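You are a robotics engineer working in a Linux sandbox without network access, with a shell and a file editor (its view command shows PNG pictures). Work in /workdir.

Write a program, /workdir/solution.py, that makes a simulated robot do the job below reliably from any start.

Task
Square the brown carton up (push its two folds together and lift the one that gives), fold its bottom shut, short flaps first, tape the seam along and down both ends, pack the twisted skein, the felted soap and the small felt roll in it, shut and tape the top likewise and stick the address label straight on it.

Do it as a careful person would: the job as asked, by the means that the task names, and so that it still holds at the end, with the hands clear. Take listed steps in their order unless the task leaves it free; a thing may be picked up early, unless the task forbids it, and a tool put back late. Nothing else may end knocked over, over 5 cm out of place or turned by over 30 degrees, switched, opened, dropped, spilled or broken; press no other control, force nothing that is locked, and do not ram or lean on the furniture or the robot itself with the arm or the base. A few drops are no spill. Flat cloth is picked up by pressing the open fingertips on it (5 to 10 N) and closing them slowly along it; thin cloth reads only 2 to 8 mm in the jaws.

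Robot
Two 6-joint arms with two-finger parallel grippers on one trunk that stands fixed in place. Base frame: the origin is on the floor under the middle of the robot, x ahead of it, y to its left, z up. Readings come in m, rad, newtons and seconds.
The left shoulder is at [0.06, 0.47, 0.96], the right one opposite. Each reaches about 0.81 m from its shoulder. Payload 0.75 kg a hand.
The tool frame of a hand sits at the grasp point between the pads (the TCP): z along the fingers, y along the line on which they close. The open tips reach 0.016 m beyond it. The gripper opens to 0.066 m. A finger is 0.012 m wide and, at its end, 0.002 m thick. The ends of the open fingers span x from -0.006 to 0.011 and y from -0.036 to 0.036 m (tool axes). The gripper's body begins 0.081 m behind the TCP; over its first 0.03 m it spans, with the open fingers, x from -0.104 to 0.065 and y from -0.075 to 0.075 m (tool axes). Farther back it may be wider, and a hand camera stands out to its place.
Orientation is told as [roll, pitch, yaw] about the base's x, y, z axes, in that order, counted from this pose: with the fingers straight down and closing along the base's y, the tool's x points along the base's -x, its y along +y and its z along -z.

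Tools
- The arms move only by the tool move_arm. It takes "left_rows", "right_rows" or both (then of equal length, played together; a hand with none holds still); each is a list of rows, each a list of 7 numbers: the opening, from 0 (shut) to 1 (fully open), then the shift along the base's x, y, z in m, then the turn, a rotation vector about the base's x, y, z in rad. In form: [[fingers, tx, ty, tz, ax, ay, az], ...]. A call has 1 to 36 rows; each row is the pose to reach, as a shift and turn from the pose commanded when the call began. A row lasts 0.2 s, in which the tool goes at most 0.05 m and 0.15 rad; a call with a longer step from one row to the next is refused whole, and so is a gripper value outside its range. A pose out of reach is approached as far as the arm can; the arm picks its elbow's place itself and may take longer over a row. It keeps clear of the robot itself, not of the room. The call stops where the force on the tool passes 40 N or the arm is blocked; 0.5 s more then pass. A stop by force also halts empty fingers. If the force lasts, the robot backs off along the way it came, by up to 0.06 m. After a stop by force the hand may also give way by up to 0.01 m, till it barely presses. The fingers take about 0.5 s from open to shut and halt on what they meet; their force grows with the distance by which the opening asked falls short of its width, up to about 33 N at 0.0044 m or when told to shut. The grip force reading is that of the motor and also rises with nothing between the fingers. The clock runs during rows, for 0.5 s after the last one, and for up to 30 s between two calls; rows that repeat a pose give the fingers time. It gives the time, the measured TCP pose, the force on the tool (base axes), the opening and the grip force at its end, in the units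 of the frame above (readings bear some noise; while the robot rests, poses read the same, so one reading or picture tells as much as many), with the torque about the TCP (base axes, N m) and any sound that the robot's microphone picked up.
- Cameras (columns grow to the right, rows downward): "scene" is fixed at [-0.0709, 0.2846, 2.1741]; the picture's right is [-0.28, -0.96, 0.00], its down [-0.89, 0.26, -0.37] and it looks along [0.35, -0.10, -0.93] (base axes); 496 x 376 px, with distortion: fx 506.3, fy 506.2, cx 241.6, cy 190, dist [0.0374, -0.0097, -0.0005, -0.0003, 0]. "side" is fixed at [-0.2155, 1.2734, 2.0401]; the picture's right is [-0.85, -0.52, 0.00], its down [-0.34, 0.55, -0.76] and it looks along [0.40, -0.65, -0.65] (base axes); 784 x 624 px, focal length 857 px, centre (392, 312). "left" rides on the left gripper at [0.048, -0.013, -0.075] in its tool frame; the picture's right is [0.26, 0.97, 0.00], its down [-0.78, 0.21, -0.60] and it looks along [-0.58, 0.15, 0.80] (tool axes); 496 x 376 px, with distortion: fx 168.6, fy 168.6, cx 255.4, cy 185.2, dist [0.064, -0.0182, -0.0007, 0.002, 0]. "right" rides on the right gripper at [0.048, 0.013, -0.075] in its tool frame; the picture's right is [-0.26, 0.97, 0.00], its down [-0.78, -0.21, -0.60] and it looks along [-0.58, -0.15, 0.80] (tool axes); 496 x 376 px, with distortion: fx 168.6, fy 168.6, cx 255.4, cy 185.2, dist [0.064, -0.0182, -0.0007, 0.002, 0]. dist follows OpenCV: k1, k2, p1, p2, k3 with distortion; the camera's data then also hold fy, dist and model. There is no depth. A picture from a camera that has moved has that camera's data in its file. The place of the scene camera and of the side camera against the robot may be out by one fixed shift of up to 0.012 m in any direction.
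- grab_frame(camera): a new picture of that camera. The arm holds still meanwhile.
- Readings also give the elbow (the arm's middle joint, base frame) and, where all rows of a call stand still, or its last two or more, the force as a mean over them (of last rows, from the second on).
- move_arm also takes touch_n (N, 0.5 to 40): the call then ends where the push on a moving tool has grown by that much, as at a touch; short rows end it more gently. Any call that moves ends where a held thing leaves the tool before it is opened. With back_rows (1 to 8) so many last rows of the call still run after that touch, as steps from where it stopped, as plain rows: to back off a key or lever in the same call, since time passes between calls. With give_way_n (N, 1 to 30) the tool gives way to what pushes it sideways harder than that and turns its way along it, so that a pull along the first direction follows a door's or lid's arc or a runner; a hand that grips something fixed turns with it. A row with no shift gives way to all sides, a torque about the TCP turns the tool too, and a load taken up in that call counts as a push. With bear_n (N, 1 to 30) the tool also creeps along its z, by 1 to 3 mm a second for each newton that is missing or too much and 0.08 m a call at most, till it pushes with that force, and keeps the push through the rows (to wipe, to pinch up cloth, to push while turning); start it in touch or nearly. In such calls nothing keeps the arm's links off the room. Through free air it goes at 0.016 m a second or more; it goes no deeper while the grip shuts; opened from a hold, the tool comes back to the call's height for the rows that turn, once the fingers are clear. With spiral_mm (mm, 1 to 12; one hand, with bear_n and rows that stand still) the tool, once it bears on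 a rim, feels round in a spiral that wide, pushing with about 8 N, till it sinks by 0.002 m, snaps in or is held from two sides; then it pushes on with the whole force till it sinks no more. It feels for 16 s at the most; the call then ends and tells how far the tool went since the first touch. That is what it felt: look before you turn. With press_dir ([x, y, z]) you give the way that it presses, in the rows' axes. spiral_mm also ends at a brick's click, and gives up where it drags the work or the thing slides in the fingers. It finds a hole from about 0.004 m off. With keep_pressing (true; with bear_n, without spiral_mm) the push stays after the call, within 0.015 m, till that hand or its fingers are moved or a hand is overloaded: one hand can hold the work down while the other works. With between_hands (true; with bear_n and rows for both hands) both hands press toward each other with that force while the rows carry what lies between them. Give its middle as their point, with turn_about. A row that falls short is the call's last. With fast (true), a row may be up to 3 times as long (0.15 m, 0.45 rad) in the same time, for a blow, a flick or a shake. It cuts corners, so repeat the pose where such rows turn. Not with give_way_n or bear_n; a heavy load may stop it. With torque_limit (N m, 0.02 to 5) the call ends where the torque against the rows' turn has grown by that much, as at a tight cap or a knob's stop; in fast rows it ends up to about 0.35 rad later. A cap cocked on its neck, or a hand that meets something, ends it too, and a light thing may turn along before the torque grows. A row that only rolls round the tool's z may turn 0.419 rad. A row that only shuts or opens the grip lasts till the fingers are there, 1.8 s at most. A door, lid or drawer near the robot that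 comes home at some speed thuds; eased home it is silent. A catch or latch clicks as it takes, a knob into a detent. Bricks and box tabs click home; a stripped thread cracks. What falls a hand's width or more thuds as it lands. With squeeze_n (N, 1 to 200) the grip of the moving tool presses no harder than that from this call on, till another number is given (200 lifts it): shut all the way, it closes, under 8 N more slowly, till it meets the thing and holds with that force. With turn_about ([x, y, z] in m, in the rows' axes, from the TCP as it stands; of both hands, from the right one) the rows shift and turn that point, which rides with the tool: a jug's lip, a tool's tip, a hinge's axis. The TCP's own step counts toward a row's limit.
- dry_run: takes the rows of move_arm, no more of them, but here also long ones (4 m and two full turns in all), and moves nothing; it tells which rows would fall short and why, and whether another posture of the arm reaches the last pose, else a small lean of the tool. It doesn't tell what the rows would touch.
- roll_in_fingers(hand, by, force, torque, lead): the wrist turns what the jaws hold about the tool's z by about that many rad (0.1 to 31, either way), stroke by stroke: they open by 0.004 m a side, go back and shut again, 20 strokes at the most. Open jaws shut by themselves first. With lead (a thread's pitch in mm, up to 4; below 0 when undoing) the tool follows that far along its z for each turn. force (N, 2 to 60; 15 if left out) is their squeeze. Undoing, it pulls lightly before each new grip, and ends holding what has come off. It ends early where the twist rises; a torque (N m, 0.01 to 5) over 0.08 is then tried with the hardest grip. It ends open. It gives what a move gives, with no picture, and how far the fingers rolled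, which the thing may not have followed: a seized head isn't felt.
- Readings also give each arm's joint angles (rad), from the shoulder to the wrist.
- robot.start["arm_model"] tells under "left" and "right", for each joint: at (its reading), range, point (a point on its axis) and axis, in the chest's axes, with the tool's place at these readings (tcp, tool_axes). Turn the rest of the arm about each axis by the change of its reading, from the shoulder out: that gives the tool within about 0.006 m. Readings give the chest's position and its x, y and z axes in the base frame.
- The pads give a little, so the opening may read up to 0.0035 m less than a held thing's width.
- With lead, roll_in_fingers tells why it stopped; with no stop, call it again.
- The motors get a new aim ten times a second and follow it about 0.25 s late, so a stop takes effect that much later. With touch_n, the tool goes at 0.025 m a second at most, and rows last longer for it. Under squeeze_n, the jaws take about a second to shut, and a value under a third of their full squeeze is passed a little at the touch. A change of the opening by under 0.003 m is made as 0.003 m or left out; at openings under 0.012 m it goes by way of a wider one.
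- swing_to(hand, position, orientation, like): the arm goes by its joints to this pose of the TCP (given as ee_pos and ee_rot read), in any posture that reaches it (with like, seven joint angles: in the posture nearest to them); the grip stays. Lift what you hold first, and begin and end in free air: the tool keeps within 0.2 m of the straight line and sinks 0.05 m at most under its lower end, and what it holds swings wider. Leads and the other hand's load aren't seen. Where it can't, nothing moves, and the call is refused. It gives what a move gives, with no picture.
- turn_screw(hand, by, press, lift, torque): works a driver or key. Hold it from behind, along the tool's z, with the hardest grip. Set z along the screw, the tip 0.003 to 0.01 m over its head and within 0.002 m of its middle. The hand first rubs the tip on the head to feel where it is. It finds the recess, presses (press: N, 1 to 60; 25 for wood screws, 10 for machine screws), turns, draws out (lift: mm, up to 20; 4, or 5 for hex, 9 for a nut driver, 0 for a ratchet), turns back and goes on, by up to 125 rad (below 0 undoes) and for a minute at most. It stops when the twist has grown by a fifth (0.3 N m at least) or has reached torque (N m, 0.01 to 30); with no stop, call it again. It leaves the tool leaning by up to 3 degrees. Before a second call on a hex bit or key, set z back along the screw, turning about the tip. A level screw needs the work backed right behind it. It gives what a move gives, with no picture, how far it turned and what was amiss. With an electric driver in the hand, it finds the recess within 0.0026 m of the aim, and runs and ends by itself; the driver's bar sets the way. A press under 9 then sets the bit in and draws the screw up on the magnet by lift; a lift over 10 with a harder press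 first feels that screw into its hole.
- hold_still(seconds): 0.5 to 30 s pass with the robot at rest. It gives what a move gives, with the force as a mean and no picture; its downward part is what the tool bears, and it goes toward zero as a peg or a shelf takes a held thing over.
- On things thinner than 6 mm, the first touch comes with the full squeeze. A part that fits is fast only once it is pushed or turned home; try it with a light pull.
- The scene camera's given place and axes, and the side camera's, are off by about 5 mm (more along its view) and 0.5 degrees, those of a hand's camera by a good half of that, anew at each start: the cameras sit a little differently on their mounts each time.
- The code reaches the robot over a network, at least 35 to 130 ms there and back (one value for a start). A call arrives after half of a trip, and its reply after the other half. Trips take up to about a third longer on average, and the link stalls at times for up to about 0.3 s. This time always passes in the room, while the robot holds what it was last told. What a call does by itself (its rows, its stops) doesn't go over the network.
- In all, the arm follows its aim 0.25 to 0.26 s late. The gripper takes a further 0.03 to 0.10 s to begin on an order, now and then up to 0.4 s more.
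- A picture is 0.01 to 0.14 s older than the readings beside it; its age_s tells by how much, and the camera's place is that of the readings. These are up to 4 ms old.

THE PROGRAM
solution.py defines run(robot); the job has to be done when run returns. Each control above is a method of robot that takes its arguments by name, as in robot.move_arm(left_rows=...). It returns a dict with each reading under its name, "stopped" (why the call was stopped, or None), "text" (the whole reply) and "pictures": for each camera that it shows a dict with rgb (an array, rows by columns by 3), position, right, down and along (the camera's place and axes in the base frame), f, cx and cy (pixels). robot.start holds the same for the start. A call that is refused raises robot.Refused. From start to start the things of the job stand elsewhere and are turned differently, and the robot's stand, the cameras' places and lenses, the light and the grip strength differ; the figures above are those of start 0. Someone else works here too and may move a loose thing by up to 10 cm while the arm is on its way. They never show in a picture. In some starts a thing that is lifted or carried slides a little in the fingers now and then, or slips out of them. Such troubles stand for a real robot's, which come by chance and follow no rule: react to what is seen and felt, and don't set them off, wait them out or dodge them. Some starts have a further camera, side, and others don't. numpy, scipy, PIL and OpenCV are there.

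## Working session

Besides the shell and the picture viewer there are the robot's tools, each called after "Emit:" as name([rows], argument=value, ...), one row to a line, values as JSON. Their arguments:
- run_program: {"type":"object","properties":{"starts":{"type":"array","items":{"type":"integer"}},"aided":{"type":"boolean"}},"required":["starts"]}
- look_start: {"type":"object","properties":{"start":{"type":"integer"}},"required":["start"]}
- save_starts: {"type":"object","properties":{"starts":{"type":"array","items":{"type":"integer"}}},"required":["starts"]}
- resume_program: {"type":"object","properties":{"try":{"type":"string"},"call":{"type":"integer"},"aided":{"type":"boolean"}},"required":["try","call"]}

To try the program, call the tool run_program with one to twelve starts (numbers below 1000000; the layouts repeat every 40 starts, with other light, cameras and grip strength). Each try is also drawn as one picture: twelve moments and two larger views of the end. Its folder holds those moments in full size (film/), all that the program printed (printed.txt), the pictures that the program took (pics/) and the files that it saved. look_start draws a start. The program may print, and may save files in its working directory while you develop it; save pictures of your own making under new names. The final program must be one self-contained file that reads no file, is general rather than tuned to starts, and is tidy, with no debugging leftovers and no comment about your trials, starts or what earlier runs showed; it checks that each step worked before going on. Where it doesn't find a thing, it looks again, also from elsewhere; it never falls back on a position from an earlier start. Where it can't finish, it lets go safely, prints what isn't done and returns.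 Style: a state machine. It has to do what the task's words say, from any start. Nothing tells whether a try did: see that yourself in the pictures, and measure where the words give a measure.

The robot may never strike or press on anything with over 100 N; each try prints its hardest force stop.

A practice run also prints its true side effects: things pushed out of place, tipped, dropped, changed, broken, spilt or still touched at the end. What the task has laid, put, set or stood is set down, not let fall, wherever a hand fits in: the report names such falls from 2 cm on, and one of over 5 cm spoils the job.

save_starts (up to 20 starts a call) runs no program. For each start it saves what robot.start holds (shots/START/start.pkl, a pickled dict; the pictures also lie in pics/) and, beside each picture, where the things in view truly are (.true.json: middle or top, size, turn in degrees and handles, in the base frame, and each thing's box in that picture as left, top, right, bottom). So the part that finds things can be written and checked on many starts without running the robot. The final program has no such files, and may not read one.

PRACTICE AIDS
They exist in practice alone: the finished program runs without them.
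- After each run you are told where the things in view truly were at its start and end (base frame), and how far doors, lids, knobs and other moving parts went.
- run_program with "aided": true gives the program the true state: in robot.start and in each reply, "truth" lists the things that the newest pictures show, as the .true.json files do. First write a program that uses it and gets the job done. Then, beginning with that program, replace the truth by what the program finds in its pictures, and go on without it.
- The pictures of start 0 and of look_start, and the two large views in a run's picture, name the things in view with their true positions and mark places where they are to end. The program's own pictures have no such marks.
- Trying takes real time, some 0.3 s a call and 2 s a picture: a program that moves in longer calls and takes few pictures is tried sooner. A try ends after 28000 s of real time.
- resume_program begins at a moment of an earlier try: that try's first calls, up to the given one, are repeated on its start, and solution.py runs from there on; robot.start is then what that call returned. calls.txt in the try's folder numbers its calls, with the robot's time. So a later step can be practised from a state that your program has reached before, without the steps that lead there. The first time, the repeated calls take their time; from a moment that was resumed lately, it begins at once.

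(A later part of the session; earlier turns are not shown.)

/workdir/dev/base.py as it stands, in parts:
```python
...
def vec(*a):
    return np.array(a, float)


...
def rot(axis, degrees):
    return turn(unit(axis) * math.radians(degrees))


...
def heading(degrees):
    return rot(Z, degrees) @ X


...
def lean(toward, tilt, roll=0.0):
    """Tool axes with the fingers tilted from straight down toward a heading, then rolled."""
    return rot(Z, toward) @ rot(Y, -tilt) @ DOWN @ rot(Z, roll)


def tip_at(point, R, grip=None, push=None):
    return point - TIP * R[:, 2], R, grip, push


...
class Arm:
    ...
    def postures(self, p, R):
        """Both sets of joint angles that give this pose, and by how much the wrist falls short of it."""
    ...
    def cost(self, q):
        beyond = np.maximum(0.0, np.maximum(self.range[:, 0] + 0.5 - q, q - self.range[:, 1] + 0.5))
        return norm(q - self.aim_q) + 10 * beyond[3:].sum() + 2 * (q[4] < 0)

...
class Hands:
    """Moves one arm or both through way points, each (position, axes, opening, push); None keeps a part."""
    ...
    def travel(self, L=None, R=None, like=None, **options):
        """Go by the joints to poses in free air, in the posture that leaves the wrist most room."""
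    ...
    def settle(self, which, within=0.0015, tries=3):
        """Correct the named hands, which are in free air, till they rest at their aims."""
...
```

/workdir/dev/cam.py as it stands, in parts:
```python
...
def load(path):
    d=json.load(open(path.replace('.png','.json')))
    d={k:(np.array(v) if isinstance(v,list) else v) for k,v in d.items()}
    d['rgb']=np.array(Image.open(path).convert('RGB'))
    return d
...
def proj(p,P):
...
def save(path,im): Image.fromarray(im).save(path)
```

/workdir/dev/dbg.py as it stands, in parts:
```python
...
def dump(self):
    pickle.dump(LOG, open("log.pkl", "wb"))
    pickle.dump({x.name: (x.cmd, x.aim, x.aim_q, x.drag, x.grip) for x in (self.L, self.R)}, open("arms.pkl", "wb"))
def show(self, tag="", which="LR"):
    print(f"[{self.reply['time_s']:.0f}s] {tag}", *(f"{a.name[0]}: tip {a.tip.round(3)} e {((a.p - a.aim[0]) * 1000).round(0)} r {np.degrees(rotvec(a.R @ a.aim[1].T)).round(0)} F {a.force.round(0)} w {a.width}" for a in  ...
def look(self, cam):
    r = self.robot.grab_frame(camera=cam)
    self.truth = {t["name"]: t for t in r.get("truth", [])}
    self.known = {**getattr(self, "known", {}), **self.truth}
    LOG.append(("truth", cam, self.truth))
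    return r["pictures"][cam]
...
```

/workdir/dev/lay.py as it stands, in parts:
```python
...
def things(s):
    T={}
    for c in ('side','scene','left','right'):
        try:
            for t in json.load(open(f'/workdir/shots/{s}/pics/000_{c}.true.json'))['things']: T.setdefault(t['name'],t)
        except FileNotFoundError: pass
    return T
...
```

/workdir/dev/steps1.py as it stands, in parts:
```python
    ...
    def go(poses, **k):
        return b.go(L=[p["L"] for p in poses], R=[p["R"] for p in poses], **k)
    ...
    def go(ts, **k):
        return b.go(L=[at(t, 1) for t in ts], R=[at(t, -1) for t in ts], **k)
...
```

```bash
cd /workdir/dev && for f in e27 e29 e30 e33 e34; do echo "## $f"; cat $f.py; done; echo; cat cam.py lay.py ba3.py mont.py
```

```text
## e27
def run(robot):
    b = Hands(robot); b.L.grip = 0; b.R.grip = 0.5
    b.go(R=(b.R.p + 0.07 * Z - 0.09 * Y,), free="R")
    c, ya, yb = frame(b); print(c, ya, yb); b.tr()
    p, R = b.L.aim; goal = vec(0.37, 0.02, TABLE); angle = 155 - ya
    b.go(L=[(c + (goal - c) * k + rot(Z, angle * k) @ (p - c) + np.interp(k, [0, 0.2, 0.8, 1], [0.01, 0.02, 0.02, 0]) * Z, rot(Z, angle * k) @ R) for k in np.linspace(0, 1, 6)], step=0.02); b.joints()
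    b.go(L=(None, None, None, -4 * Z))
    c, ya, yb = frame(b); print(c, ya, yb); b.tr()
    n = heading(ya - 90)
    vee(b, "R", c - 0.07 * n + 0.171 * Z - 0.02 * heading(ya), n, (90,), start=40)
    c, ya, yb = frame(b); print(c, ya, yb)
    straddle(b, c, ya)
    b.go(R=(b.R.aim[0] + 0.08 * Z - 0.06 * n, None, None, 0 * Z), free="R"); b.show("alone", "L"); b.tr()
    h = take_gun(b)
    b.look("right")
    b.dump()
## e29
def run(robot):
    b = Hands(robot); b.L.grip = 0.6; b.R.grip = 0
    c, ya, yb = frame(b)
    s = heading(ya); n = heading(ya + 90); top = c + 0.1745 * Z
    h = nominal(b, 52); h.fix()
    edge = top - 0.107 * s
    b.R.push = 3.5 * Z
    b.R.cmd = b.R.command(b.R.p, b.R.R, b.R.q, b.R.drag)
    b.go(R=(*h.at(edge - 0.012 * s - 0.05 * Z, s, -93), None, 3.5 * Z + 7 * s), step=0.005); h.fix(False, f"pressed {tang(b.R, s):.1f}")
    b.go(R=h.at(edge - 0.012 * s - 0.03 * Z, s, -95), step=0.005); h.fix(True, f"-30 {tang(b.R, s):.1f}")
    b.go(R=h.at(edge - 0.012 * s - 0.01 * Z, s, -100), step=0.005); h.fix(False, f"-10 {tang(b.R, s):.1f}")
    b.go(R=h.at(edge - 0.012 * s + 0.004 * Z, s, -108), step=0.005); h.fix(False, f"a {tang(b.R, s):.1f}")
    b.go(R=(*h.at(edge - 0.008 * s + 0.016 * Z, s, -114), None, 3.5 * Z + 4 * s), step=0.005); h.fix(False, "b")
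    b.go(R=(*h.at(edge + 0.012 * s + 0.014 * Z, s, -116), None, 1 * Z), step=0.005); h.fix(False, "c")
    if (h.now()[0] - edge) @ s < 0.002:
        return
    b.go(R=(*h.at(edge + 0.04 * s + 0.012 * Z, s, -116), None, -4 * Z), step=0.008); h.fix(True, "d")
    b.go(R=h.at(top + 0.012 * Z - 0.03 * s, s, -110), step=0.01); h.fix(True, "mid")
    b.go(L=(b.L.p + 0.045 * Z,), step=0.008, free="L"); h.fix(False, "left off")
    b.go(L=(b.L.p - 0.08 * n, None, 1), free="L")
    c, ya, yb = frame(b); s = heading(ya); n = heading(ya + 90); top = c + 0.1745 * Z
    steady(b, "L", top - 0.07 * n - 0.02 * s, n); h.fix(False, "steady")
    for x, psi in ((0.0, -110), (0.03, -115), (0.06, -125), (0.08, -135), (0.10, -150)):
        c, ya, yb = frame(b, False); s = heading(ya); n = heading(ya + 90); top = c + 0.1745 * Z
        b.go(R=h.at(top + 0.012 * Z + x * s, s, psi), step=0.01); h.fix(True, f"{x}")
    edge = top + 0.107 * s
    b.go(R=(*h.at(edge + 0.015 * s + 0.008 * Z, s, -155), None, 1 * Z), step=0.005); h.fix(True, "e")
    b.go(R=(*h.at(edge + 0.012 * s - 0.005 * Z, s, -160), None, 3.5 * Z - 6 * s), step=0.005); h.fix(True, f"f {tang(b.R, s):.1f}")
    for z in (-0.025, -0.045):
        b.go(R=h.at(edge + 0.012 * s + z * Z, s, -160), step=0.006); h.fix(False, f"{z} {tang(b.R, s):.1f}")
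    b.joints(); b.look("scene")
    b.dump()
## e30
def run(robot):
    b = Hands(robot); b.L.grip = 1; b.R.grip = 0
    c, ya, yb = frame(b)
    s = heading(ya); n = heading(ya + 90); top = c + 0.1745 * Z
    h = nominal(b, 52); h.fix()
    edge = top + 0.107 * s
    b.R.push = 3.5 * Z - 5 * s
    b.R.cmd = b.R.command(b.R.p, b.R.R, b.R.q, b.R.drag)
    at = edge + 0.013 * s - 0.06 * Z
    b.go(R=h.at(at - 0.015 * Z, s, -157), step=0.006); h.fix(False, f"lower {tang(b.R, s):.1f}")
    for psi in (-150, -143, -136, -128):
        b.go(R=h.at(at + (0.004 if psi > -140 else 0) * s, s, psi), step=0.006); h.fix(False, f"{psi} {tang(b.R, s):.1f}")
    for d in (0.01, 0.03):
        b.go(R=(*h.at(at + d * s, s, -128), None, 3.5 * Z), step=0.01); h.fix(False, f"away {d} {tang(b.R, s):.1f}")
    b.go(R=h.at(at + 0.04 * s + 0.12 * Z, s, -120), free="R"); h.fix(False, "up")
    b.go(R=h.at(at + 0.02 * s + 0.14 * Z + 0.2 * n, s, -100), free="R")
    b.go(L=(b.L.p + 0.06 * Z, None, None, 0 * Z), step=0.01, free="L"); b.tr()
    b.travel(L=(top + 0.16 * s + 0.05 * Z, lean(ya + 180, 30), 1)); b.look("left"); b.look("scene")
    b.travel(L=(top - 0.19 * s + 0.06 * Z - 0.04 * n, lean(ya + 160, 45, 180), 1)); b.look("left"); b.joints(); b.tr()
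    b.dump()
## e33
def run(robot):
    b = Hands(robot); b.L.grip = 1; b.R.grip = 1
    c, ya, yb = frame(b)
    foot = tip_on_end(b, c, ya)
    b.travel(L=(vec(0.3, 0.3, 1.05), lean(-30, 0), 1))
    set_upright(b, foot, ya, vec(0.37, 0.02, TABLE), 150)
    b.look("scene"); b.dump()
## e34
def upright(b):
    for cam in ("side", "scene"):
        b.look(cam)
    T = b.known
    c = (np.array(T["brown carton"]["centre"]) + np.array(T["brown carton back wall"]["centre"])) / 2; c[2] = TABLE
    ya = T["brown carton"]["yaw"]
    return c, 180 + wrap(ya, 180)
def run(robot):
    b = Hands(robot); b.L.grip = 1; b.R.grip = 1
    b.travel(R=(vec(0.3, -0.2, 1.05), lean(30, 0), 1))
    c, ya = upright(b); s = heading(ya); e = heading(ya + 90); print(c, ya)
    pinch(b, "L", c - 0.072 * e + 0.05 * s + 0.15 * Z, s); b.show("pinch", "L"); b.joints()
    w = c - 0.105 * s + 0.099 * Z
    crease(b, "R", w, s, -e); b.joints()
    R = b.R.aim[1]
    def at(x, z, grip=1):
        return tip_at(w - 0.028 * e + (x - 0.036) * s + z * Z, R, grip)
    b.go(R=[at(0.036, -0.024, g) for g in (0.3, 0.6, 1, 1)]); b.go(R=at(0.042, 0.06)); b.tr()
    b.go(R=[at(0.125, 0.05, 0), at(0.125, -0.015, 0), at(0.10, -0.02, 0)], step=0.015); b.tr()
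    def arc(th, r, off, k):
        t = math.radians(th)
        return at(0.036 + r * math.sin(t) - off * math.cos(t), r * math.cos(t) + off * math.sin(t), 0)
    b.go(R=[arc(t, 0.055, -0.012, 1) for t in (90, 70, 50, 30, 10, -10, -25)], step=0.015); b.tr()
    b.go(R=at(0.03, 0.12, 0)); b.tr()
    for end in (90, 105, 120):
        b.go(R=[at(-0.02, 0.12, 0), at(-0.02, 0.05, 0)])
        b.go(R=[arc(t, 0.05, 0.005, 1) for t in range(0, end + 1, 15)], step=0.015); b.tr()
        b.go(R=at(0.07, 0.12, 0)); b.tr()
    b.dump()

import json, numpy as np, cv2
from PIL import Image
def load(path):
    d=json.load(open(path.replace('.png','.json')))
    d={k:(np.array(v) if isinstance(v,list) else v) for k,v in d.items()}
    d['rgb']=np.array(Image.open(path).convert('RGB'))
    return d
def K(p): return np.array([[p['f'],0,p['cx']],[0,p.get('fy',p['f']),p['cy']],[0,0,1.]])
def proj(p,P):
    P=np.asarray(P,float); sh=P.shape[:-1]
    c=(P.reshape(-1,3)-p['position'])@np.array([p['right'],p['down'],p['along']]).T
    x,y=c[:,0]/c[:,2],c[:,1]/c[:,2]
    k1,k2,p1,p2,k3=p.get('dist',np.zeros(5)); r2=x*x+y*y; s=1+k1*r2+k2*r2*r2+k3*r2**3
    u=x*s+2*p1*x*y+p2*(r2+2*x*x); v=y*s+p1*(r2+2*y*y)+2*p2*x*y
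    out=np.stack([u*p['f']+p['cx'],v*p.get('fy',p['f'])+p['cy']],-1)
    out[(c[:,2]<=0)|(r2>4)]=-1e4
    return out.reshape(*sh,2)
def ray(p,uv):
    uv=np.asarray(uv,float).reshape(-1,1,2)
    n=cv2.undistortPoints(uv,K(p),np.asarray(p.get('dist',np.zeros(5)),float)).reshape(-1,2)
    return n[:,:1]*p['right']+n[:,1:]*p['down']+p['along']
def onz(p,uv,z):
    d=ray(p,uv); return p['position']+d*((z-p['position'][2])/d[:,2:])
def ortho(p,x0,x1,y0,y1,z,res=0.001,grid=0.05):
    xs=np.arange(x1,x0,-res); ys=np.arange(y1,y0,-res)
    P=np.stack([*np.meshgrid(xs,ys,indexing='ij'),np.full((len(xs),len(ys)),z)],-1)
    uv=proj(p,P).astype(np.float32)
    im=cv2.remap(p['rgb'],uv[...,0],uv[...,1],cv2.INTER_CUBIC)
    if grid:
        for x in np.arange(np.ceil(x0/grid)*grid,x1,grid):
            r=int(round((x1-x)/res)); cv2.line(im,(0,r),(12,r),(255,0,0),1); cv2.putText(im,f'{x:.2f}',(14,r+4),0,0.35,(255,0,0))
            for y in np.arange(np.ceil(y0/grid)*grid,y1,grid):
                cv2.circle(im,(int(round((y1-y)/res)),r),1,(255,0,0),-1)
        for y in np.arange(np.ceil(y0/grid)*grid,y1,grid):
            c=int(round((y1-y)/res)); cv2.line(im,(c,0),(c,12),(255,0,0),1); cv2.putText(im,f'{y:.2f}',(c-14,22),0,0.35,(255,0,0))
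    return im
def save(path,im): Image.fromarray(im).save(path)
import json, numpy as np, math
def things(s):
    T={}
    for c in ('side','scene','left','right'):
        try:
            for t in json.load(open(f'/workdir/shots/{s}/pics/000_{c}.true.json'))['things']: T.setdefault(t['name'],t)
        except FileNotFoundError: pass
    return T
def H(d): return np.array([math.cos(math.radians(d)),math.sin(math.radians(d))])
def rect(c,yaw,l,w):
    u=H(yaw);v=H(yaw+90)
    return np.array([np.array(c[:2])+a*l/2*u+b*w/2*v for a in np.linspace(-1,1,15) for b in np.linspace(-1,1,7)])
def gunpts(t):
    u=H(t['yaw']);v=H(t['yaw']+90);c=np.array(t['centre'][:2])
    P=[c+0.04*u+0.0085*v+0.054*H(a) for a in range(0,360,15)]+[c+a*u+(-0.018+b)*v for a in np.linspace(-0.155,-0.02,10) for b in (-0.013,0.013)]+[c+0.1415*u-0.0505*v+0.014*H(a) for a in range(0,360,60)]+[c+0.13*u-0.025*v]
    return np.array(P)
if __name__=='__main__':
  for s in range(40):
    T=things(s); c=T['brown carton']; e=H(c['yaw']); n=H(c['yaw']+90); C=np.array(c['centre'][:2])
    items=np.vstack([rect(T[k]['centre'],T[k]['yaw'],*T[k]['size'][:2]) for k in ('twisted skein','felted soap','small felt roll') if k in T])
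    if 'teal tape gun' not in T or 'address label' not in T: print(s,C,c['yaw'],'hidden',[k for k in ('teal tape gun','address label') if k not in T]); continue
    g=gunpts(T['teal tape gun'])
    def clear(P,side,band):
        a=(P-C)@e; b=(P-C)@n
        m=np.abs(b)<band
        if not m.any(): return 0.3
        return min(0.3,(-0.105-a[m].max()) if side<0 else (a[m].min()-0.245))
    print(s,C,int(c['yaw']),'L %.3f %.3f  R %.3f %.3f'%(clear(items,-1,0.05),clear(items,-1,0.125),clear(g,1,0.05),clear(g,1,0.125)),'gun',T['teal tape gun']['centre'][:2],int(T['teal tape gun']['yaw']),'lab',T['address label']['centre'][:2] if 'address label' in T else None,int(T['address label']['yaw']),'leaf',T['leaflet']['centre'][:2],int(T['leaflet']['yaw']))
import sys, glob, pickle, itertools, os
exec(open('base.py').read())
import cam, lay
np.set_printoptions(precision=1, suppress=True, linewidth=200)
s=int(sys.argv[1]); run=f'/workdir/runs/011_start{s}'
L=pickle.load(open(run+'/log.pkl','rb')); reps=[L[i-1][1] for i,x in enumerate(L) if x[0]=='pic']
start=pickle.load(open(f'/workdir/shots/{s}/start.pkl','rb')); T=lay.things(s)
c=T['brown carton']; C=vec(*c['centre'][:2],0.74); e=heading(c['yaw']); n=np.cross(Z,e)
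segs=[]
for k in (1,-1):
    segs+=[((-0.10,k*0.1215,0.002),(0.03,k*0.1215,0.002)),((0.04,k*0.1215,0.011),(0.24,k*0.1215,0.011)),((-0.1015,k*0.055,0.004),(-0.1015,k*0.115,0.004)),((0.2415,k*0.055,0.008),(0.2415,k*0.115,0.008)),((0.035,k*0.055,0.01),(0.035,k*0.115,0.01))]
segs+=[((-0.105,-0.05,0.004),(-0.105,0.05,0.004)),((0.245,-0.05,0.008),(0.245,0.05,0.008))]
B=np.array([e,n,Z]); EP=[];ET=[]
for a,b in segs:
    a,b=vec(*a),vec(*b)
    for t in np.linspace(0,1,int(norm(b-a)/0.012)+2): EP.append(C+(a+(b-a)*t)@B); ET.append(unit(b-a)@B)
lab=T['address label']; le=heading(lab['yaw']); ln=np.cross(Z,le)
EP,ET=np.array(EP),np.array(ET)
sift=cv2.SIFT_create(contrastThreshold=0.02)
for name in ('left','right'):
    arm=Arm(name,start)
    P=[cam.load(f) for f in sorted(glob.glob(f'{run}/pics/*_{name}.png'))[1:]]; N=len(P)
    med=np.max([p['rgb'].max(-1) for p in P],0); free=cv2.erode((med>90).astype(np.uint8),np.ones((7,7)))
    cache=f'/workdir/tmp/m{s}{name}.npy'
    if not os.path.exists(cache):
        F=[]
        for p in P:
            g=cv2.resize(cv2.cvtColor(p['rgb'],cv2.COLOR_RGB2GRAY),None,fx=2,fy=2,interpolation=cv2.INTER_CUBIC)
            m=cv2.resize(free*cv2.erode((p['rgb'].max(-1)>50).astype(np.uint8),np.ones((3,3))),None,fx=2,fy=2)
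            k,d=sift.detectAndCompute(g,m); uv=np.array([x.pt for x in k])/2-0.25
            r=cam.ray(p,uv); F.append((r/np.linalg.norm(r,axis=1,keepdims=True),d))
        M=[]
        for i,j in itertools.combinations(range(len(P)),2):
            mm=[a for a,b in cv2.BFMatcher().knnMatch(F[i][1],F[j][1],k=2) if a.distance<0.7*b.distance]
            if len(mm)<12: continue
            a=F[i][0][[m.queryIdx for m in mm]]; b=F[j][0][[m.trainIdx for m in mm]]
            t=unit(P[j]['position']-P[i]['position']); ok=np.abs(np.cross(a,b)@t)<0.09
            if ok.sum()>=10: M+= [(i,j,*x,*y) for x,y in zip(a[ok][:60],b[ok][:60])]
        np.save(cache,np.array(M))
    M=np.load(cache); I,J=M[:,0].astype(int),M[:,1].astype(int)
    pos=np.array([p['position'] for p in P]); Q=[];RR=[];TP=[]
    for r in reps: arm.read(r); Q.append(arm.q); RR.append(arm.R); TP.append(arm.p)
    K=[arm.fk(q) for q in Q]; RR=np.array(RR); TP=np.array(TP)
    LEV=[np.cross(k[3],k[0]-0.1*k[1][:,2]-k[2])@-Z*vec(0,3,3,10,10,0) for k in K]
    def poses(x):
        Rs=[];cs=[];tp=[]
        Rb=turn(x[6:9]); mid=vec(0.42,0.2*(1 if name=='left' else -1),0.9)
        for i in range(N):
            p,R=arm.fk(Q[i]+x[:6]+x[18:24]*LEV[i])[:2]; D=Rb@R@K[i][1].T
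            p=mid+Rb@(TP[i]+p-K[i][0]-mid)+x[9:12]
            Rs.append(D@RR[i]@turn(x[12:15])@RR[i].T); cs.append(p+D@(pos[i]-TP[i]+RR[i]@x[15:18])); tp.append(p)
        return np.array(Rs),np.array(cs),np.array(tp)
    def view(i,R,c):
        p=dict(P[i]); p['position']=c
        for k in ('right','down','along'): p[k]=R@p[k]
        return p
    G=[cv2.GaussianBlur(np.log(p['rgb'].astype(np.float32)+10),(0,0),0.8) for p in P]
    def find(x,sig):
        R,c,_=poses(x); out=[]
        for i in range(N):
            p=view(i,R[i],c[i]); a=cam.proj(p,EP); t=cam.proj(p,EP+0.002*ET)-a; t/=np.linalg.norm(t,axis=1,keepdims=True)+1e-9; nn=t[:,::-1]*[1,-1]
            k=np.arange(-12,12.1,0.5); uv=(a[:,None]+k[:,None]*nn[:,None]).astype(np.float32)
            ok=cv2.remap(free*(P[i]['rgb'].max(-1)>25).astype(np.uint8),uv[:,16:33,0],uv[:,16:33,1],cv2.INTER_NEAREST).all(1)
            pr=cv2.remap(G[i],uv[...,0],uv[...,1],cv2.INTER_LINEAR); d=np.linalg.norm(np.gradient(pr,axis=1),axis=2)
            w=np.minimum(d,0.15)*np.exp(-0.5*(k/sig)**2); w=w**3; off=(w*k).sum(1)/(w.sum(1)+1e-12); ok&=(d*np.exp(-0.5*(k/sig)**2)).max(1)>0.02
            if ok.any():
                q=a+off[:,None]*nn; r0=cam.ray(P[i],q[ok]); r1=cam.ray(P[i],q[ok]+t[ok]); m=np.cross(r0,r1); m/=np.linalg.norm(m,axis=1,keepdims=True)
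                out.append(np.c_[np.full(ok.sum(),i),m,EP[ok]])
        return np.vstack(out)
    for model,sig in (('q+shift',[.03]*3+[.07]*3+[1e-5]*3+[.02]*3+[.006]*3+[.003]*3+[1e-5]*6),('q',[.03]*3+[.07]*3+[1e-5]*3+[1e-5]*3+[.006]*3+[.003]*3+[1e-5]*6),('q+base',[.03]*3+[.07]*3+[.03]*3+[.02]*3+[.006]*3+[.003]*3+[1e-5]*6),('q+base+sag',[.03]*3+[.07]*3+[.03]*3+[.02]*3+[.006]*3+[.003]*3+[.02]*6)):
        sig=np.array(sig)
        def f(y,E):
            x=y*sig; R,c,tp=poses(x)
            a=np.einsum('nij,nj->ni',R[I],M[:,2:5]); b=np.einsum('nij,nj->ni',R[J],M[:,5:8]); t=c[J]-c[I]
            na,nb=np.cross(t,a),np.cross(t,b); r=(na*b).sum(1)/np.sqrt((na**2).sum(1)+(nb**2).sum(1))/0.003
            if E is None: return np.r_[r,y*3,(tp-TP).mean(0)/0.001]
            i=E[:,0].astype(int); d=E[:,4:]-c[i]; d/=np.linalg.norm(d,axis=1,keepdims=True)
            return np.r_[r,(np.einsum('nij,nj->ni',R[i],E[:,1:4])*d).sum(1)/0.005,y*3]
        y=np.zeros(24)
        for sc in (8,2): y=least_squares(f,y,args=(None,),loss='cauchy',f_scale=sc,max_nfev=12).x
        for sg in (6,4,3,2,2):
            E=find(y*sig,sg); y=least_squares(f,y,args=(E,),loss='cauchy',f_scale=1.5,max_nfev=6).x
        r=f(y,E); x=y*sig; R,c,tp=poses(x)
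        print(s,name,model,'epi %.2f edge %.2f n %d'%(np.median(abs(r[:len(M)]))*0.003*57.3,np.median(abs(r[len(M):-24]))*0.005*57.3,len(E)),'q',np.degrees(x[:6]),'base',np.degrees(x[6:9]),x[9:12]*1000,'cam',np.degrees(x[12:15]),x[15:18]*1000,'sag',np.degrees(x[19:23]),'tcp err',(tp-TP).mean(0)*1000,(tp-TP).std(0)*1000)
    ims=[]
    for i in range(0,N,2):
        im=cv2.resize(P[i]['rgb'],None,fx=1,fy=1).copy()
        for u in cam.proj(view(i,R[i],c[i]),EP): cv2.circle(im,(int(round(u[0])),int(round(u[1]))),0,(255,0,255),-1)
        ims.append(im[::-1,::-1])
    cam.save(f'/workdir/tmp/fit_{name}.png',np.vstack([np.hstack(ims[i:i+3]) for i in (0,3)]))
import sys
from PIL import Image, ImageDraw
def mont(out, files, cols=2, scale=1.0, rot=False, crop=None):
    ims=[]
    for f in files:
        im=Image.open(f).convert('RGB')
        if crop: im=im.crop(crop)
        if rot: im=im.rotate(180)
        im=im.resize((int(im.width*scale),int(im.height*scale)),Image.LANCZOS)
        ImageDraw.Draw(im).text((3,3),f.split('/')[-1],fill=(255,0,0))
        ims.append(im)
    w=max(i.width for i in ims); h=max(i.height for i in ims)
    W=Image.new('RGB',(w*cols,h*((len(ims)+cols-1)//cols)))
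    for i,im in enumerate(ims): W.paste(im,((i%cols)*w,(i//cols)*h))
    W.save(out)
if __name__=='__main__':
    import argparse
    a=argparse.ArgumentParser(); a.add_argument('files',nargs='+'); a.add_argument('-o',default='/workdir/tmp/a.png'); a.add_argument('-c',type=int,default=2); a.add_argument('-s',type=float,default=1.0); a.add_argument('-r',action='store_true'); a.add_argument('-k',default=None)
    n=a.parse_args(); mont(n.o,n.files,n.c,n.s,n.r,tuple(map(int,n.k.split(','))) if n.k else None)
```

```bash
cd /workdir && cat shots/2/pics/000_side.true.json | python3 -c "
import json,sys
d=json.load(sys.stdin)
for t in (d if isinstance(d,list) else d.get('things',d)): print(t)
"; ls runs | tail -8; tail -5 runs/052_start2/calls.txt
```

```text
{'name': 'brown carton', 'centre': [0.379, 0.138, 0.742], 'size': [0.21, 0.101, 0.004], 'yaw': -82.0, 'tilt': 0, 'foot_top_z': [0.74, 0.743]}
{'name': 'twisted skein', 'centre': [0.294, 0.369, 0.758], 'size': [0.15, 0.038, 0.037], 'yaw': -112.0, 'tilt': 0, 'foot_top_z': [0.74, 0.777], 'box': [200, 274, 229, 329]}
{'name': 'brown carton inside', 'top': [0.335, 0.132, 0.813], 'size': [0.198, 0.128], 'yaw': -82.0}
{'name': 'felted soap', 'centre': [0.41, 0.369, 0.756], 'size': [0.082, 0.054, 0.032], 'yaw': 144.0, 'tilt': 0, 'foot_top_z': [0.74, 0.772], 'box': [239, 261, 279, 286]}
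{'name': 'small felt roll', 'centre': [0.496, 0.365, 0.759], 'size': [0.13, 0.037, 0.038], 'yaw': -94.0, 'tilt': 0, 'foot_top_z': [0.74, 0.778], 'box': [268, 232, 297, 264]}
{'name': 'address label', 'centre': [0.541, -0.487, 0.815], 'size': [0.076, 0.114, 0.0], 'yaw': -92.0, 'tilt': 0, 'foot_top_z': [0.814, 0.816], 'box': [609, 439, 690, 510]}
{'name': 'brown carton back bottom flap', 'centre': [0.312, -0.013, 0.751], 'handles': [[0.29, -0.05, 0.751]], 'moves': 'turns', 'axis': [0.14, -0.99, 0.0], 'pivot': [0.348, -0.008, 0.751], 'now': 0.0, 'shut_open': [90.0, 0.0], 'box': [293, 368, 357, 434]}
{'name': 'brown carton back wall', 'centre': [0.398, -0.001, 0.751], 'moves': 'turns', 'axis': [-0.99, -0.14, 0.0], 'pivot': [0.412, -0.105, 0.749], 'now': 178.0, 'shut_open': [90.0, 0.0], 'box': [317, 342, 439, 392]}
{'name': 'leaflet', 'centre': [0.634, 0.27, 0.887], 'size': [0.42, 0.121, 0.295], 'yaw': -90.0, 'tilt': 0, 'foot_top_z': [0.74, 1.035], 'box': [286, 92, 459, 315]}
{'name': 'brown carton left wall', 'centre': [0.374, 0.172, 0.748], 'moves': 'turns', 'axis': [-0.99, -0.14, 0.0], 'pivot': [0.384, 0.103, 0.749], 'now': 2.0, 'shut_open': [90.0, 0.0], 'box': [265, 306, 345, 366]}
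{'name': 'brown carton left top flap', 'centre': [0.456, 0.184, 0.748], 'handles': [[0.483, 0.187, 0.748]], 'moves': 'turns', 'axis': [-0.14, 0.99, -0.03], 'pivot': [0.42, 0.179, 0.748], 'now': 0.0, 'shut_open': [90.0, 0.0], 'box': [299, 289, 339, 330]}
{'name': 'brown carton front bottom flap', 'centre': [0.293, 0.126, 0.742], 'handles': [[0.262, 0.156, 0.742]], 'moves': 'turns', 'axis': [-0.14, 0.99, 0.0], 'pivot': [0.329, 0.131, 0.742], 'now': 0.0, 'shut_open': [90.0, 0.0], 'box': [240, 357, 321, 412]}
{'name': 'brown carton left bottom flap', 'centre': [0.292, 0.161, 0.748], 'handles': [[0.268, 0.135, 0.749]], 'moves': 'turns', 'axis': [0.14, -0.99, 0.03], 'pivot': [0.328, 0.166, 0.748], 'now': 0.0, 'shut_open': [90.0, 0.0], 'box': [241, 334, 317, 389]}
{'name': 'brown carton back top flap', 'centre': [0.483, 0.011, 0.751], 'handles': [[0.51, 0.014, 0.751]], 'moves': 'turns', 'axis': [-0.14, 0.99, 0.0], 'pivot': [0.448, 0.006, 0.751], 'now': 0.0, 'shut_open': [90.0, 0.0], 'box': [373, 315, 459, 386]}
{'name': 'brown carton front top flap', 'centre': [0.464, 0.149, 0.742], 'handles': [[0.491, 0.153, 0.742]], 'moves': 'turns', 'axis': [0.14, -0.99, 0.0], 'pivot': [0.429, 0.144, 0.742], 'now': 0.0, 'shut_open': [90.0, 0.0]}
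{'name': 'teal tape gun', 'centre': [0.481, -0.309, 0.769], 'size': [0.307, 0.125, 0.058], 'yaw': -6.0, 'tilt': 0, 'foot_top_z': [0.74, 0.798], 'handles': [[0.386, -0.316, 0.769]], 'box': [473, 397, 623, 508]}
049_start2
050_start2
051_start2
052_start2
053_start2
054_start2
055_start2
056_start2
249 300.3 s move_arm
250 300.4 s grab_frame
251 302.4 s move_arm
252 302.5 s grab_frame
253 303.9 s move_arm
```

View /workdir/tmp/a.png

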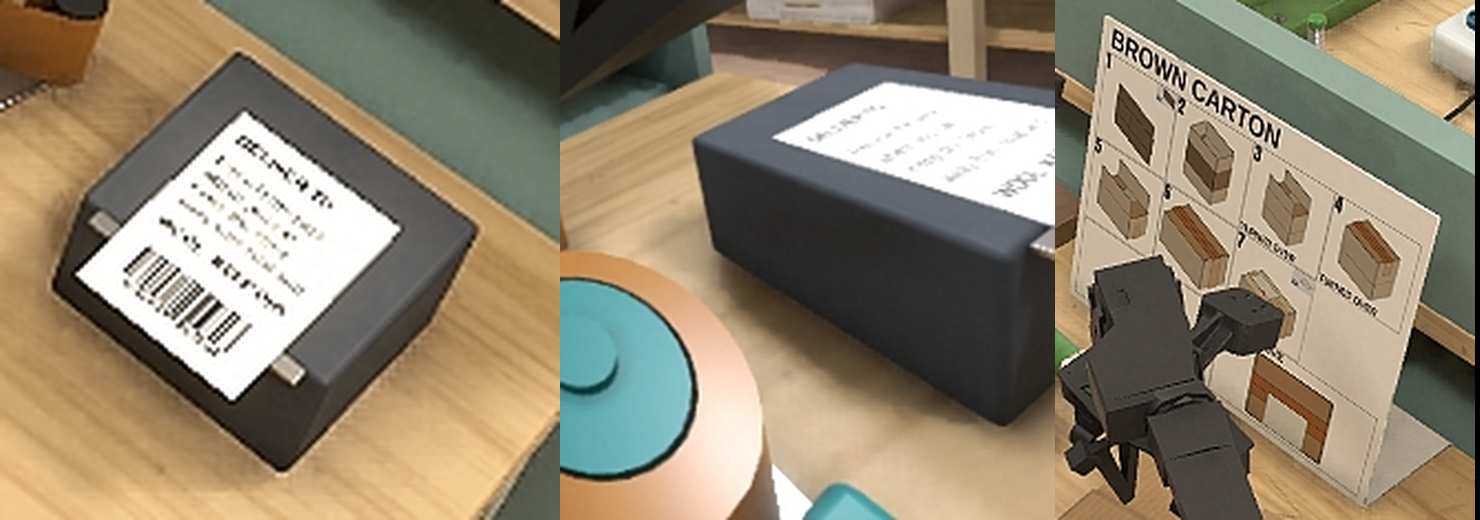

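View /workdir/shots/2/pics/000_side.png

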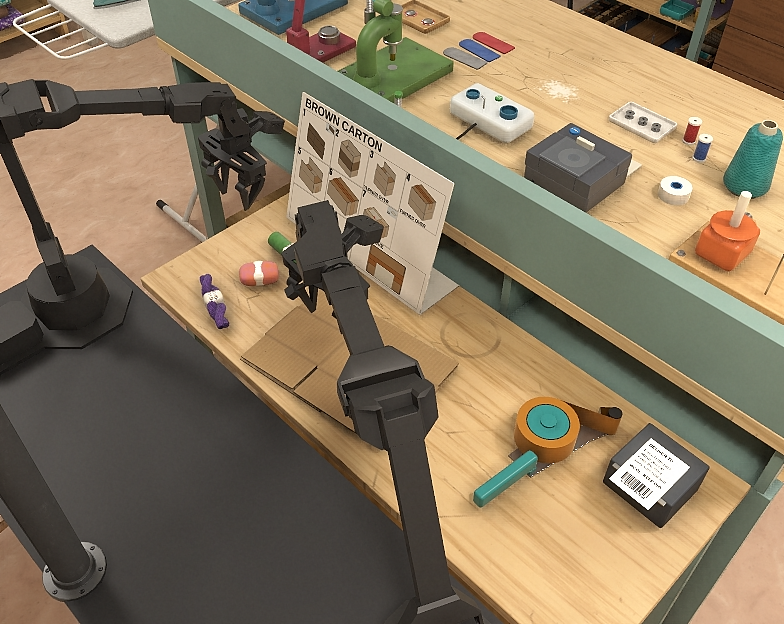

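```bash
cd /workdir/dev && cat > lf.py <<'E'
import cam, lay, numpy as np, cv2, glob, sys
from PIL import Image
ims=[]
for f in sys.argv[1:]:
    p=cam.load(f)
    s=int(f.split('start')[1].split('/')[0]) if 'runs' in f else int(f.split('/')[-3])
    t=lay.things(s)['leaflet']; c=np.array(t['centre'])
    ys=np.arange(c[1]+0.23,c[1]-0.23,-0.0007); zs=np.arange(1.05,0.72,-0.0007)
    Yy,Zz=np.meshgrid(ys,zs)
    Xx=c[0]-0.06+(Zz-0.74)*0.12
    uv=cam.proj(p,np.stack([Xx,Yy,Zz],-1)).astype(np.float32)
    ims.append(cv2.remap(p['rgb'],uv[...,0],uv[...,1],cv2.INTER_CUBIC))
Image.fromarray(np.hstack(ims)).save('/workdir/tmp/a.png')
E
ls /workdir/runs/052_start2/pics | tail -12; ls /workdir/runs/055_start2/pics | tail -4; python3 lf.py $(ls /workdir/runs/052_start2/pics/*side.png | tail -1) $(ls /workdir/runs/055_start2/pics/*side.png | tail -1)
```

```text
291_side.json
291_side.png
293_side.json
293_side.png
295_side.json
295_side.png
297_side.json
297_side.png
299_side.json
299_side.png
301_side.json
301_side.png
322_side.json
322_side.png
323_scene.json
323_scene.png
```

View /workdir/tmp/a.png

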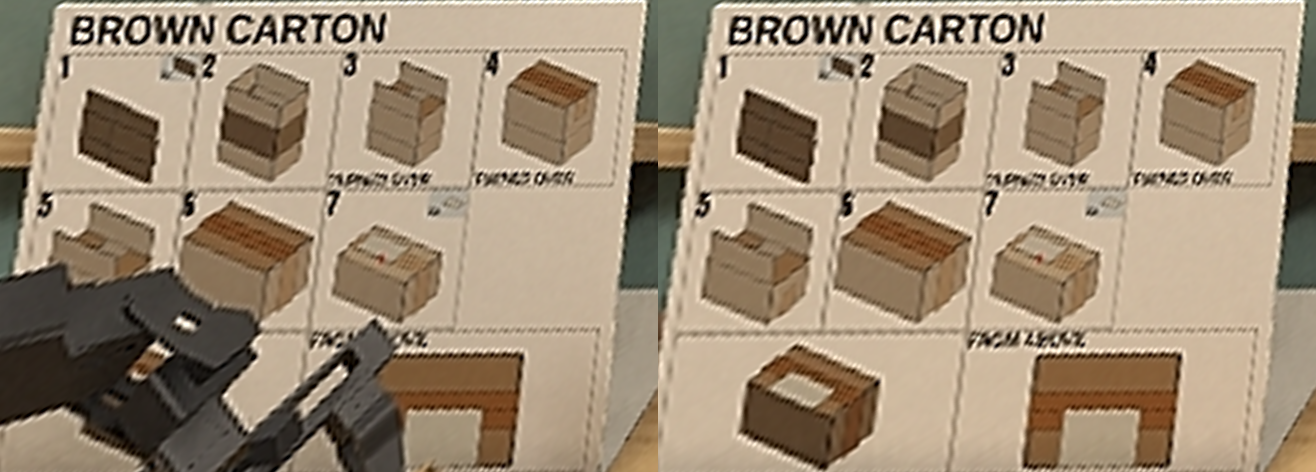

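```bash
cd /workdir/dev && cat > e35.py <<'E'
def lab(b, cam="side"):
    b.look(cam); t = b.truth.get("address label")
    print("   LAB", t and {k: v for k, v in t.items() if k not in ("name", "box")})
    return t
def run(robot):
    b = Hands(robot); b.L.grip = 1; b.R.grip = 1
    t = lab(b) or lab(b, "scene")
    c = np.array(t["centre"]); ya = t["yaw"] + 90; u = heading(ya)
    R = min((lean(ya, 55, s) for s in (90, -90)), key=lambda R: b.R.cost(min(b.R.postures(c, R)[0], key=b.R.cost)))
    p = c - 0.043 * u
    b.travel(L=(vec(0.3, 0.3, 1.05), lean(-30, 0), 1), R=tip_at(p - 0.06 * u + 0.05 * Z, R, 0.7)); b.joints()
    b.go(R=tip_at(p - 0.03 * u, R), free="R"); b.settle("R"); b.look("right")
    b.go(R=tip_at(p, R), step=0.008); b.show("at", "R"); b.look("right"); lab(b)
    b.go(R=[(None, None, 0)] * 4); b.show("pinch", "R"); b.look("right"); lab(b)
    for k in (0.015, 0.04, 0.08):
        b.go(R=tip_at(p + k * Z - 0.3 * k * u, R), step=0.008); b.show(k, "R"); lab(b)
    b.look("right")
    b.travel(R=tip_at(vec(0.42, -0.2, 1.0), rot(Z, 20) @ R)); lab(b); b.look("right")
    b.dump()
E
cat base.py dbg.py gunlib.py steps1.py e35.py > ../solution.py
```

```text
(no output)
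```

Emit:
resume_program(try="052_start2", call=236, aided=true)

```text
start 2: the program ran to its end; ended at 298 s after 23 calls; force stops 0; side effects: order label is still touched; picture: runs/057_start2/film.png
truly, at the start (base frame, m): brown carton middle [0.379, 0.138, 0.742], turned -82.0 degrees; twisted skein middle [0.294, 0.369, 0.758], turned -112.0 degrees; brown carton inside top [0.335, 0.132, 0.813], turned -82.0 degrees; felted soap middle [0.41, 0.369, 0.756], turned 144.0 degrees; small felt roll middle [0.496, 0.365, 0.759], turned -94.0 degrees; address label middle [0.541, -0.487, 0.815], turned -92.0 degrees; brown carton back bottom flap middle [0.312, -0.013, 0.751], turned to 0.0 degrees (shut 90.0, open 0.0); brown carton back wall middle [0.398, -0.001, 0.751], turned to 178.0 degrees (shut 90.0, open 0.0); leaflet middle [0.634, 0.27, 0.887], turned -90.0 degrees; brown carton left wall middle [0.374, 0.172, 0.748], turned to 2.0 degrees (shut 90.0, open 0.0); brown carton left top flap middle [0.456, 0.184, 0.748], turned to 0.0 degrees (shut 90.0, open 0.0); brown carton front bottom flap middle [0.293, 0.126, 0.742], turned to 0.0 degrees (shut 90.0, open 0.0); brown carton left bottom flap middle [0.292, 0.161, 0.748], turned to 0.0 degrees (shut 90.0, open 0.0); brown carton back top flap middle [0.483, 0.011, 0.751], turned to 0.0 degrees (shut 90.0, open 0.0); brown carton front top flap middle [0.464, 0.149, 0.742], turned to 0.0 degrees (shut 90.0, open 0.0); teal tape gun middle [0.481, -0.309, 0.769], turned -6.0 degrees
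truly, at the end (base frame, m): brown carton middle [0.411, 0.077, 0.861], turned 156.0 degrees; twisted skein middle [0.294, 0.369, 0.758], turned -112.0 degrees; brown carton inside top [0.382, 0.011, 0.906], turned 156.0 degrees; felted soap middle [0.41, 0.369, 0.756], turned 144.0 degrees; small felt roll middle [0.496, 0.365, 0.759], turned -94.0 degrees; address label middle [0.449, -0.194, 0.975], turned -69.0 degrees; brown carton back bottom flap middle [0.362, -0.019, 0.912], turned to 90.6 degrees (shut 90.0, open 0.0); brown carton left bottom flap middle [0.445, -0.015, 0.906], turned to 93.9 degrees (shut 90.0, open 0.0); brown carton back wall middle [0.348, -0.052, 0.861], turned to 92.7 degrees (shut 90.0, open 0.0); brown carton left wall middle [0.477, -0.031, 0.861], turned to 87.3 degrees (shut 90.0, open 0.0); brown carton front bottom flap middle [0.397, 0.044, 0.912], turned to 90.4 degrees (shut 90.0, open 0.0); brown carton right bottom flap middle [0.313, 0.04, 0.899], turned to 104.4 degrees (shut 90.0, open 0.0); brown carton back top flap middle [0.348, -0.052, 0.775], turned to 0.5 degrees (shut 90.0, open 0.0); teal tape gun middle [0.476, -0.31, 0.769], turned -1.0 degrees; brown carton left top flap middle [0.477, -0.031, 0.779], turned to -0.0 degrees (shut 90.0, open 0.0); brown carton right wall middle [0.281, 0.055, 0.861], turned to 87.3 degrees (shut 90.0, open 0.0)
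truly, parts that move: brown carton back bottom flap turns from 90 (shut) to 0 (open) degrees: 0 at the start, 0 to 90.6 on the way, 90.6 at the end; brown carton back wall turns from 90 (shut) to 0 (open) degrees: 178 at the start, 92.7 to 178 on the way, 92.7 at the end; brown carton left wall turns from 90 (shut) to 0 (open) degrees: 2 at the start, 2 to 87.3 on the way, 87.3 at the end; brown carton left top flap turns from 90 (shut) to 0 (open) degrees: 0 at the start, 0 to 0 on the way, -0 at the end; brown carton front bottom flap turns from 90 (shut) to 0 (open) degrees: 0 at the start, 0 to 90.4 on the way, 90.4 at the end; brown carton left bottom flap turns from 90 (shut) to 0 (open) degrees: 0 at the start, 0 to 93.9 on the way, 93.9 at the end; brown carton back top flap turns from 90 (shut) to 0 (open) degrees: 0 at the start, 0 to 0.5 on the way, 0.5 at the end; brown carton front top flap turns from 90 (shut) to 0 (open) degrees: 0 at the start, 0 to 0.1 on the way, 0.1 at the end
   LAB {'centre': [0.541, -0.487, 0.815], 'size': [0.076, 0.114, 0.0], 'yaw': -92.0, 'tilt': 0, 'foot_top_z': [0.814, 0.816]}
   q [ 0.61 -0.22  1.83  0.    1.53  0.08] [-0.02  0.01  2.64  0.06 -0.48 -1.61]
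[287s] at r: tip [ 0.497 -0.485  0.814] e [-1.  1. -1.] r [-0. -0.  0.] F [-6. -0.  3.] w 0.046
   LAB {'centre': [0.541, -0.487, 0.815], 'size': [0.076, 0.114, 0.0], 'yaw': -92.0, 'tilt': 0, 'foot_top_z': [0.814, 0.816]}
[289s] pinch r: tip [ 0.502 -0.485  0.824] e [4. 1. 8.] r [ 1. -2. -1.] F [-17.   0.  18.] w 0.0007
   LAB {'centre': [0.544, -0.487, 0.825], 'size': [0.076, 0.114, 0.0], 'yaw': -92.0, 'tilt': 0, 'foot_top_z': [0.815, 0.835]}
[290s] 0.015 r: tip [ 0.493 -0.484  0.829] e [-0.  2. -1.] r [-0. -0.  0.] F [ 5. -1. -6.] w 0.0002
   LAB {'centre': [0.535, -0.486, 0.829], 'size': [0.076, 0.114, 0.0], 'yaw': -89.0, 'tilt': 7, 'foot_top_z': [0.815, 0.844]}
[292s] 0.04 r: tip [ 0.487 -0.484  0.853] e [ 1.  1. -2.] r [-0. -0.  0.] F [ 5. -1. -6.] w 0.0002
   LAB {'centre': [0.526, -0.488, 0.842], 'size': [0.076, 0.114, 0.0], 'yaw': -89.0, 'tilt': 26, 'foot_top_z': [0.815, 0.868]}
[294s] 0.08 r: tip [ 0.475 -0.484  0.895] e [1. 1. 0.] r [-0. -0.  0.] F [ 6. -2. -4.] w 0.0002
   LAB {'centre': [0.506, -0.491, 0.87], 'size': [0.076, 0.114, 0.0], 'yaw': -90.0, 'tilt': 46, 'foot_top_z': [0.828, 0.911]}
   LAB {'centre': [0.449, -0.193, 0.975], 'size': [0.076, 0.114, 0.0], 'yaw': -69.0, 'tilt': 45, 'foot_top_z': [0.935, 1.016]}
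```

```bash
cd /workdir && ls runs/057_start2/pics/*.png; python3 dev/mont.py -r -c 3 runs/057_start2/pics/*right.png; python3 dev/mont.py -o tmp/b.png -c 3 -s 1.6 -k 480,330,784,560 $(ls runs/057_start2/pics/*side.png | tail -6)
```

```text
runs/057_start2/pics/286_side.png
runs/057_start2/pics/287_side.png
runs/057_start2/pics/293_right.png
runs/057_start2/pics/295_right.png
runs/057_start2/pics/296_side.png
runs/057_start2/pics/298_right.png
runs/057_start2/pics/299_side.png
runs/057_start2/pics/301_side.png
runs/057_start2/pics/303_side.png
runs/057_start2/pics/306_side.png
runs/057_start2/pics/307_right.png
runs/057_start2/pics/309_side.png
runs/057_start2/pics/310_right.png
```

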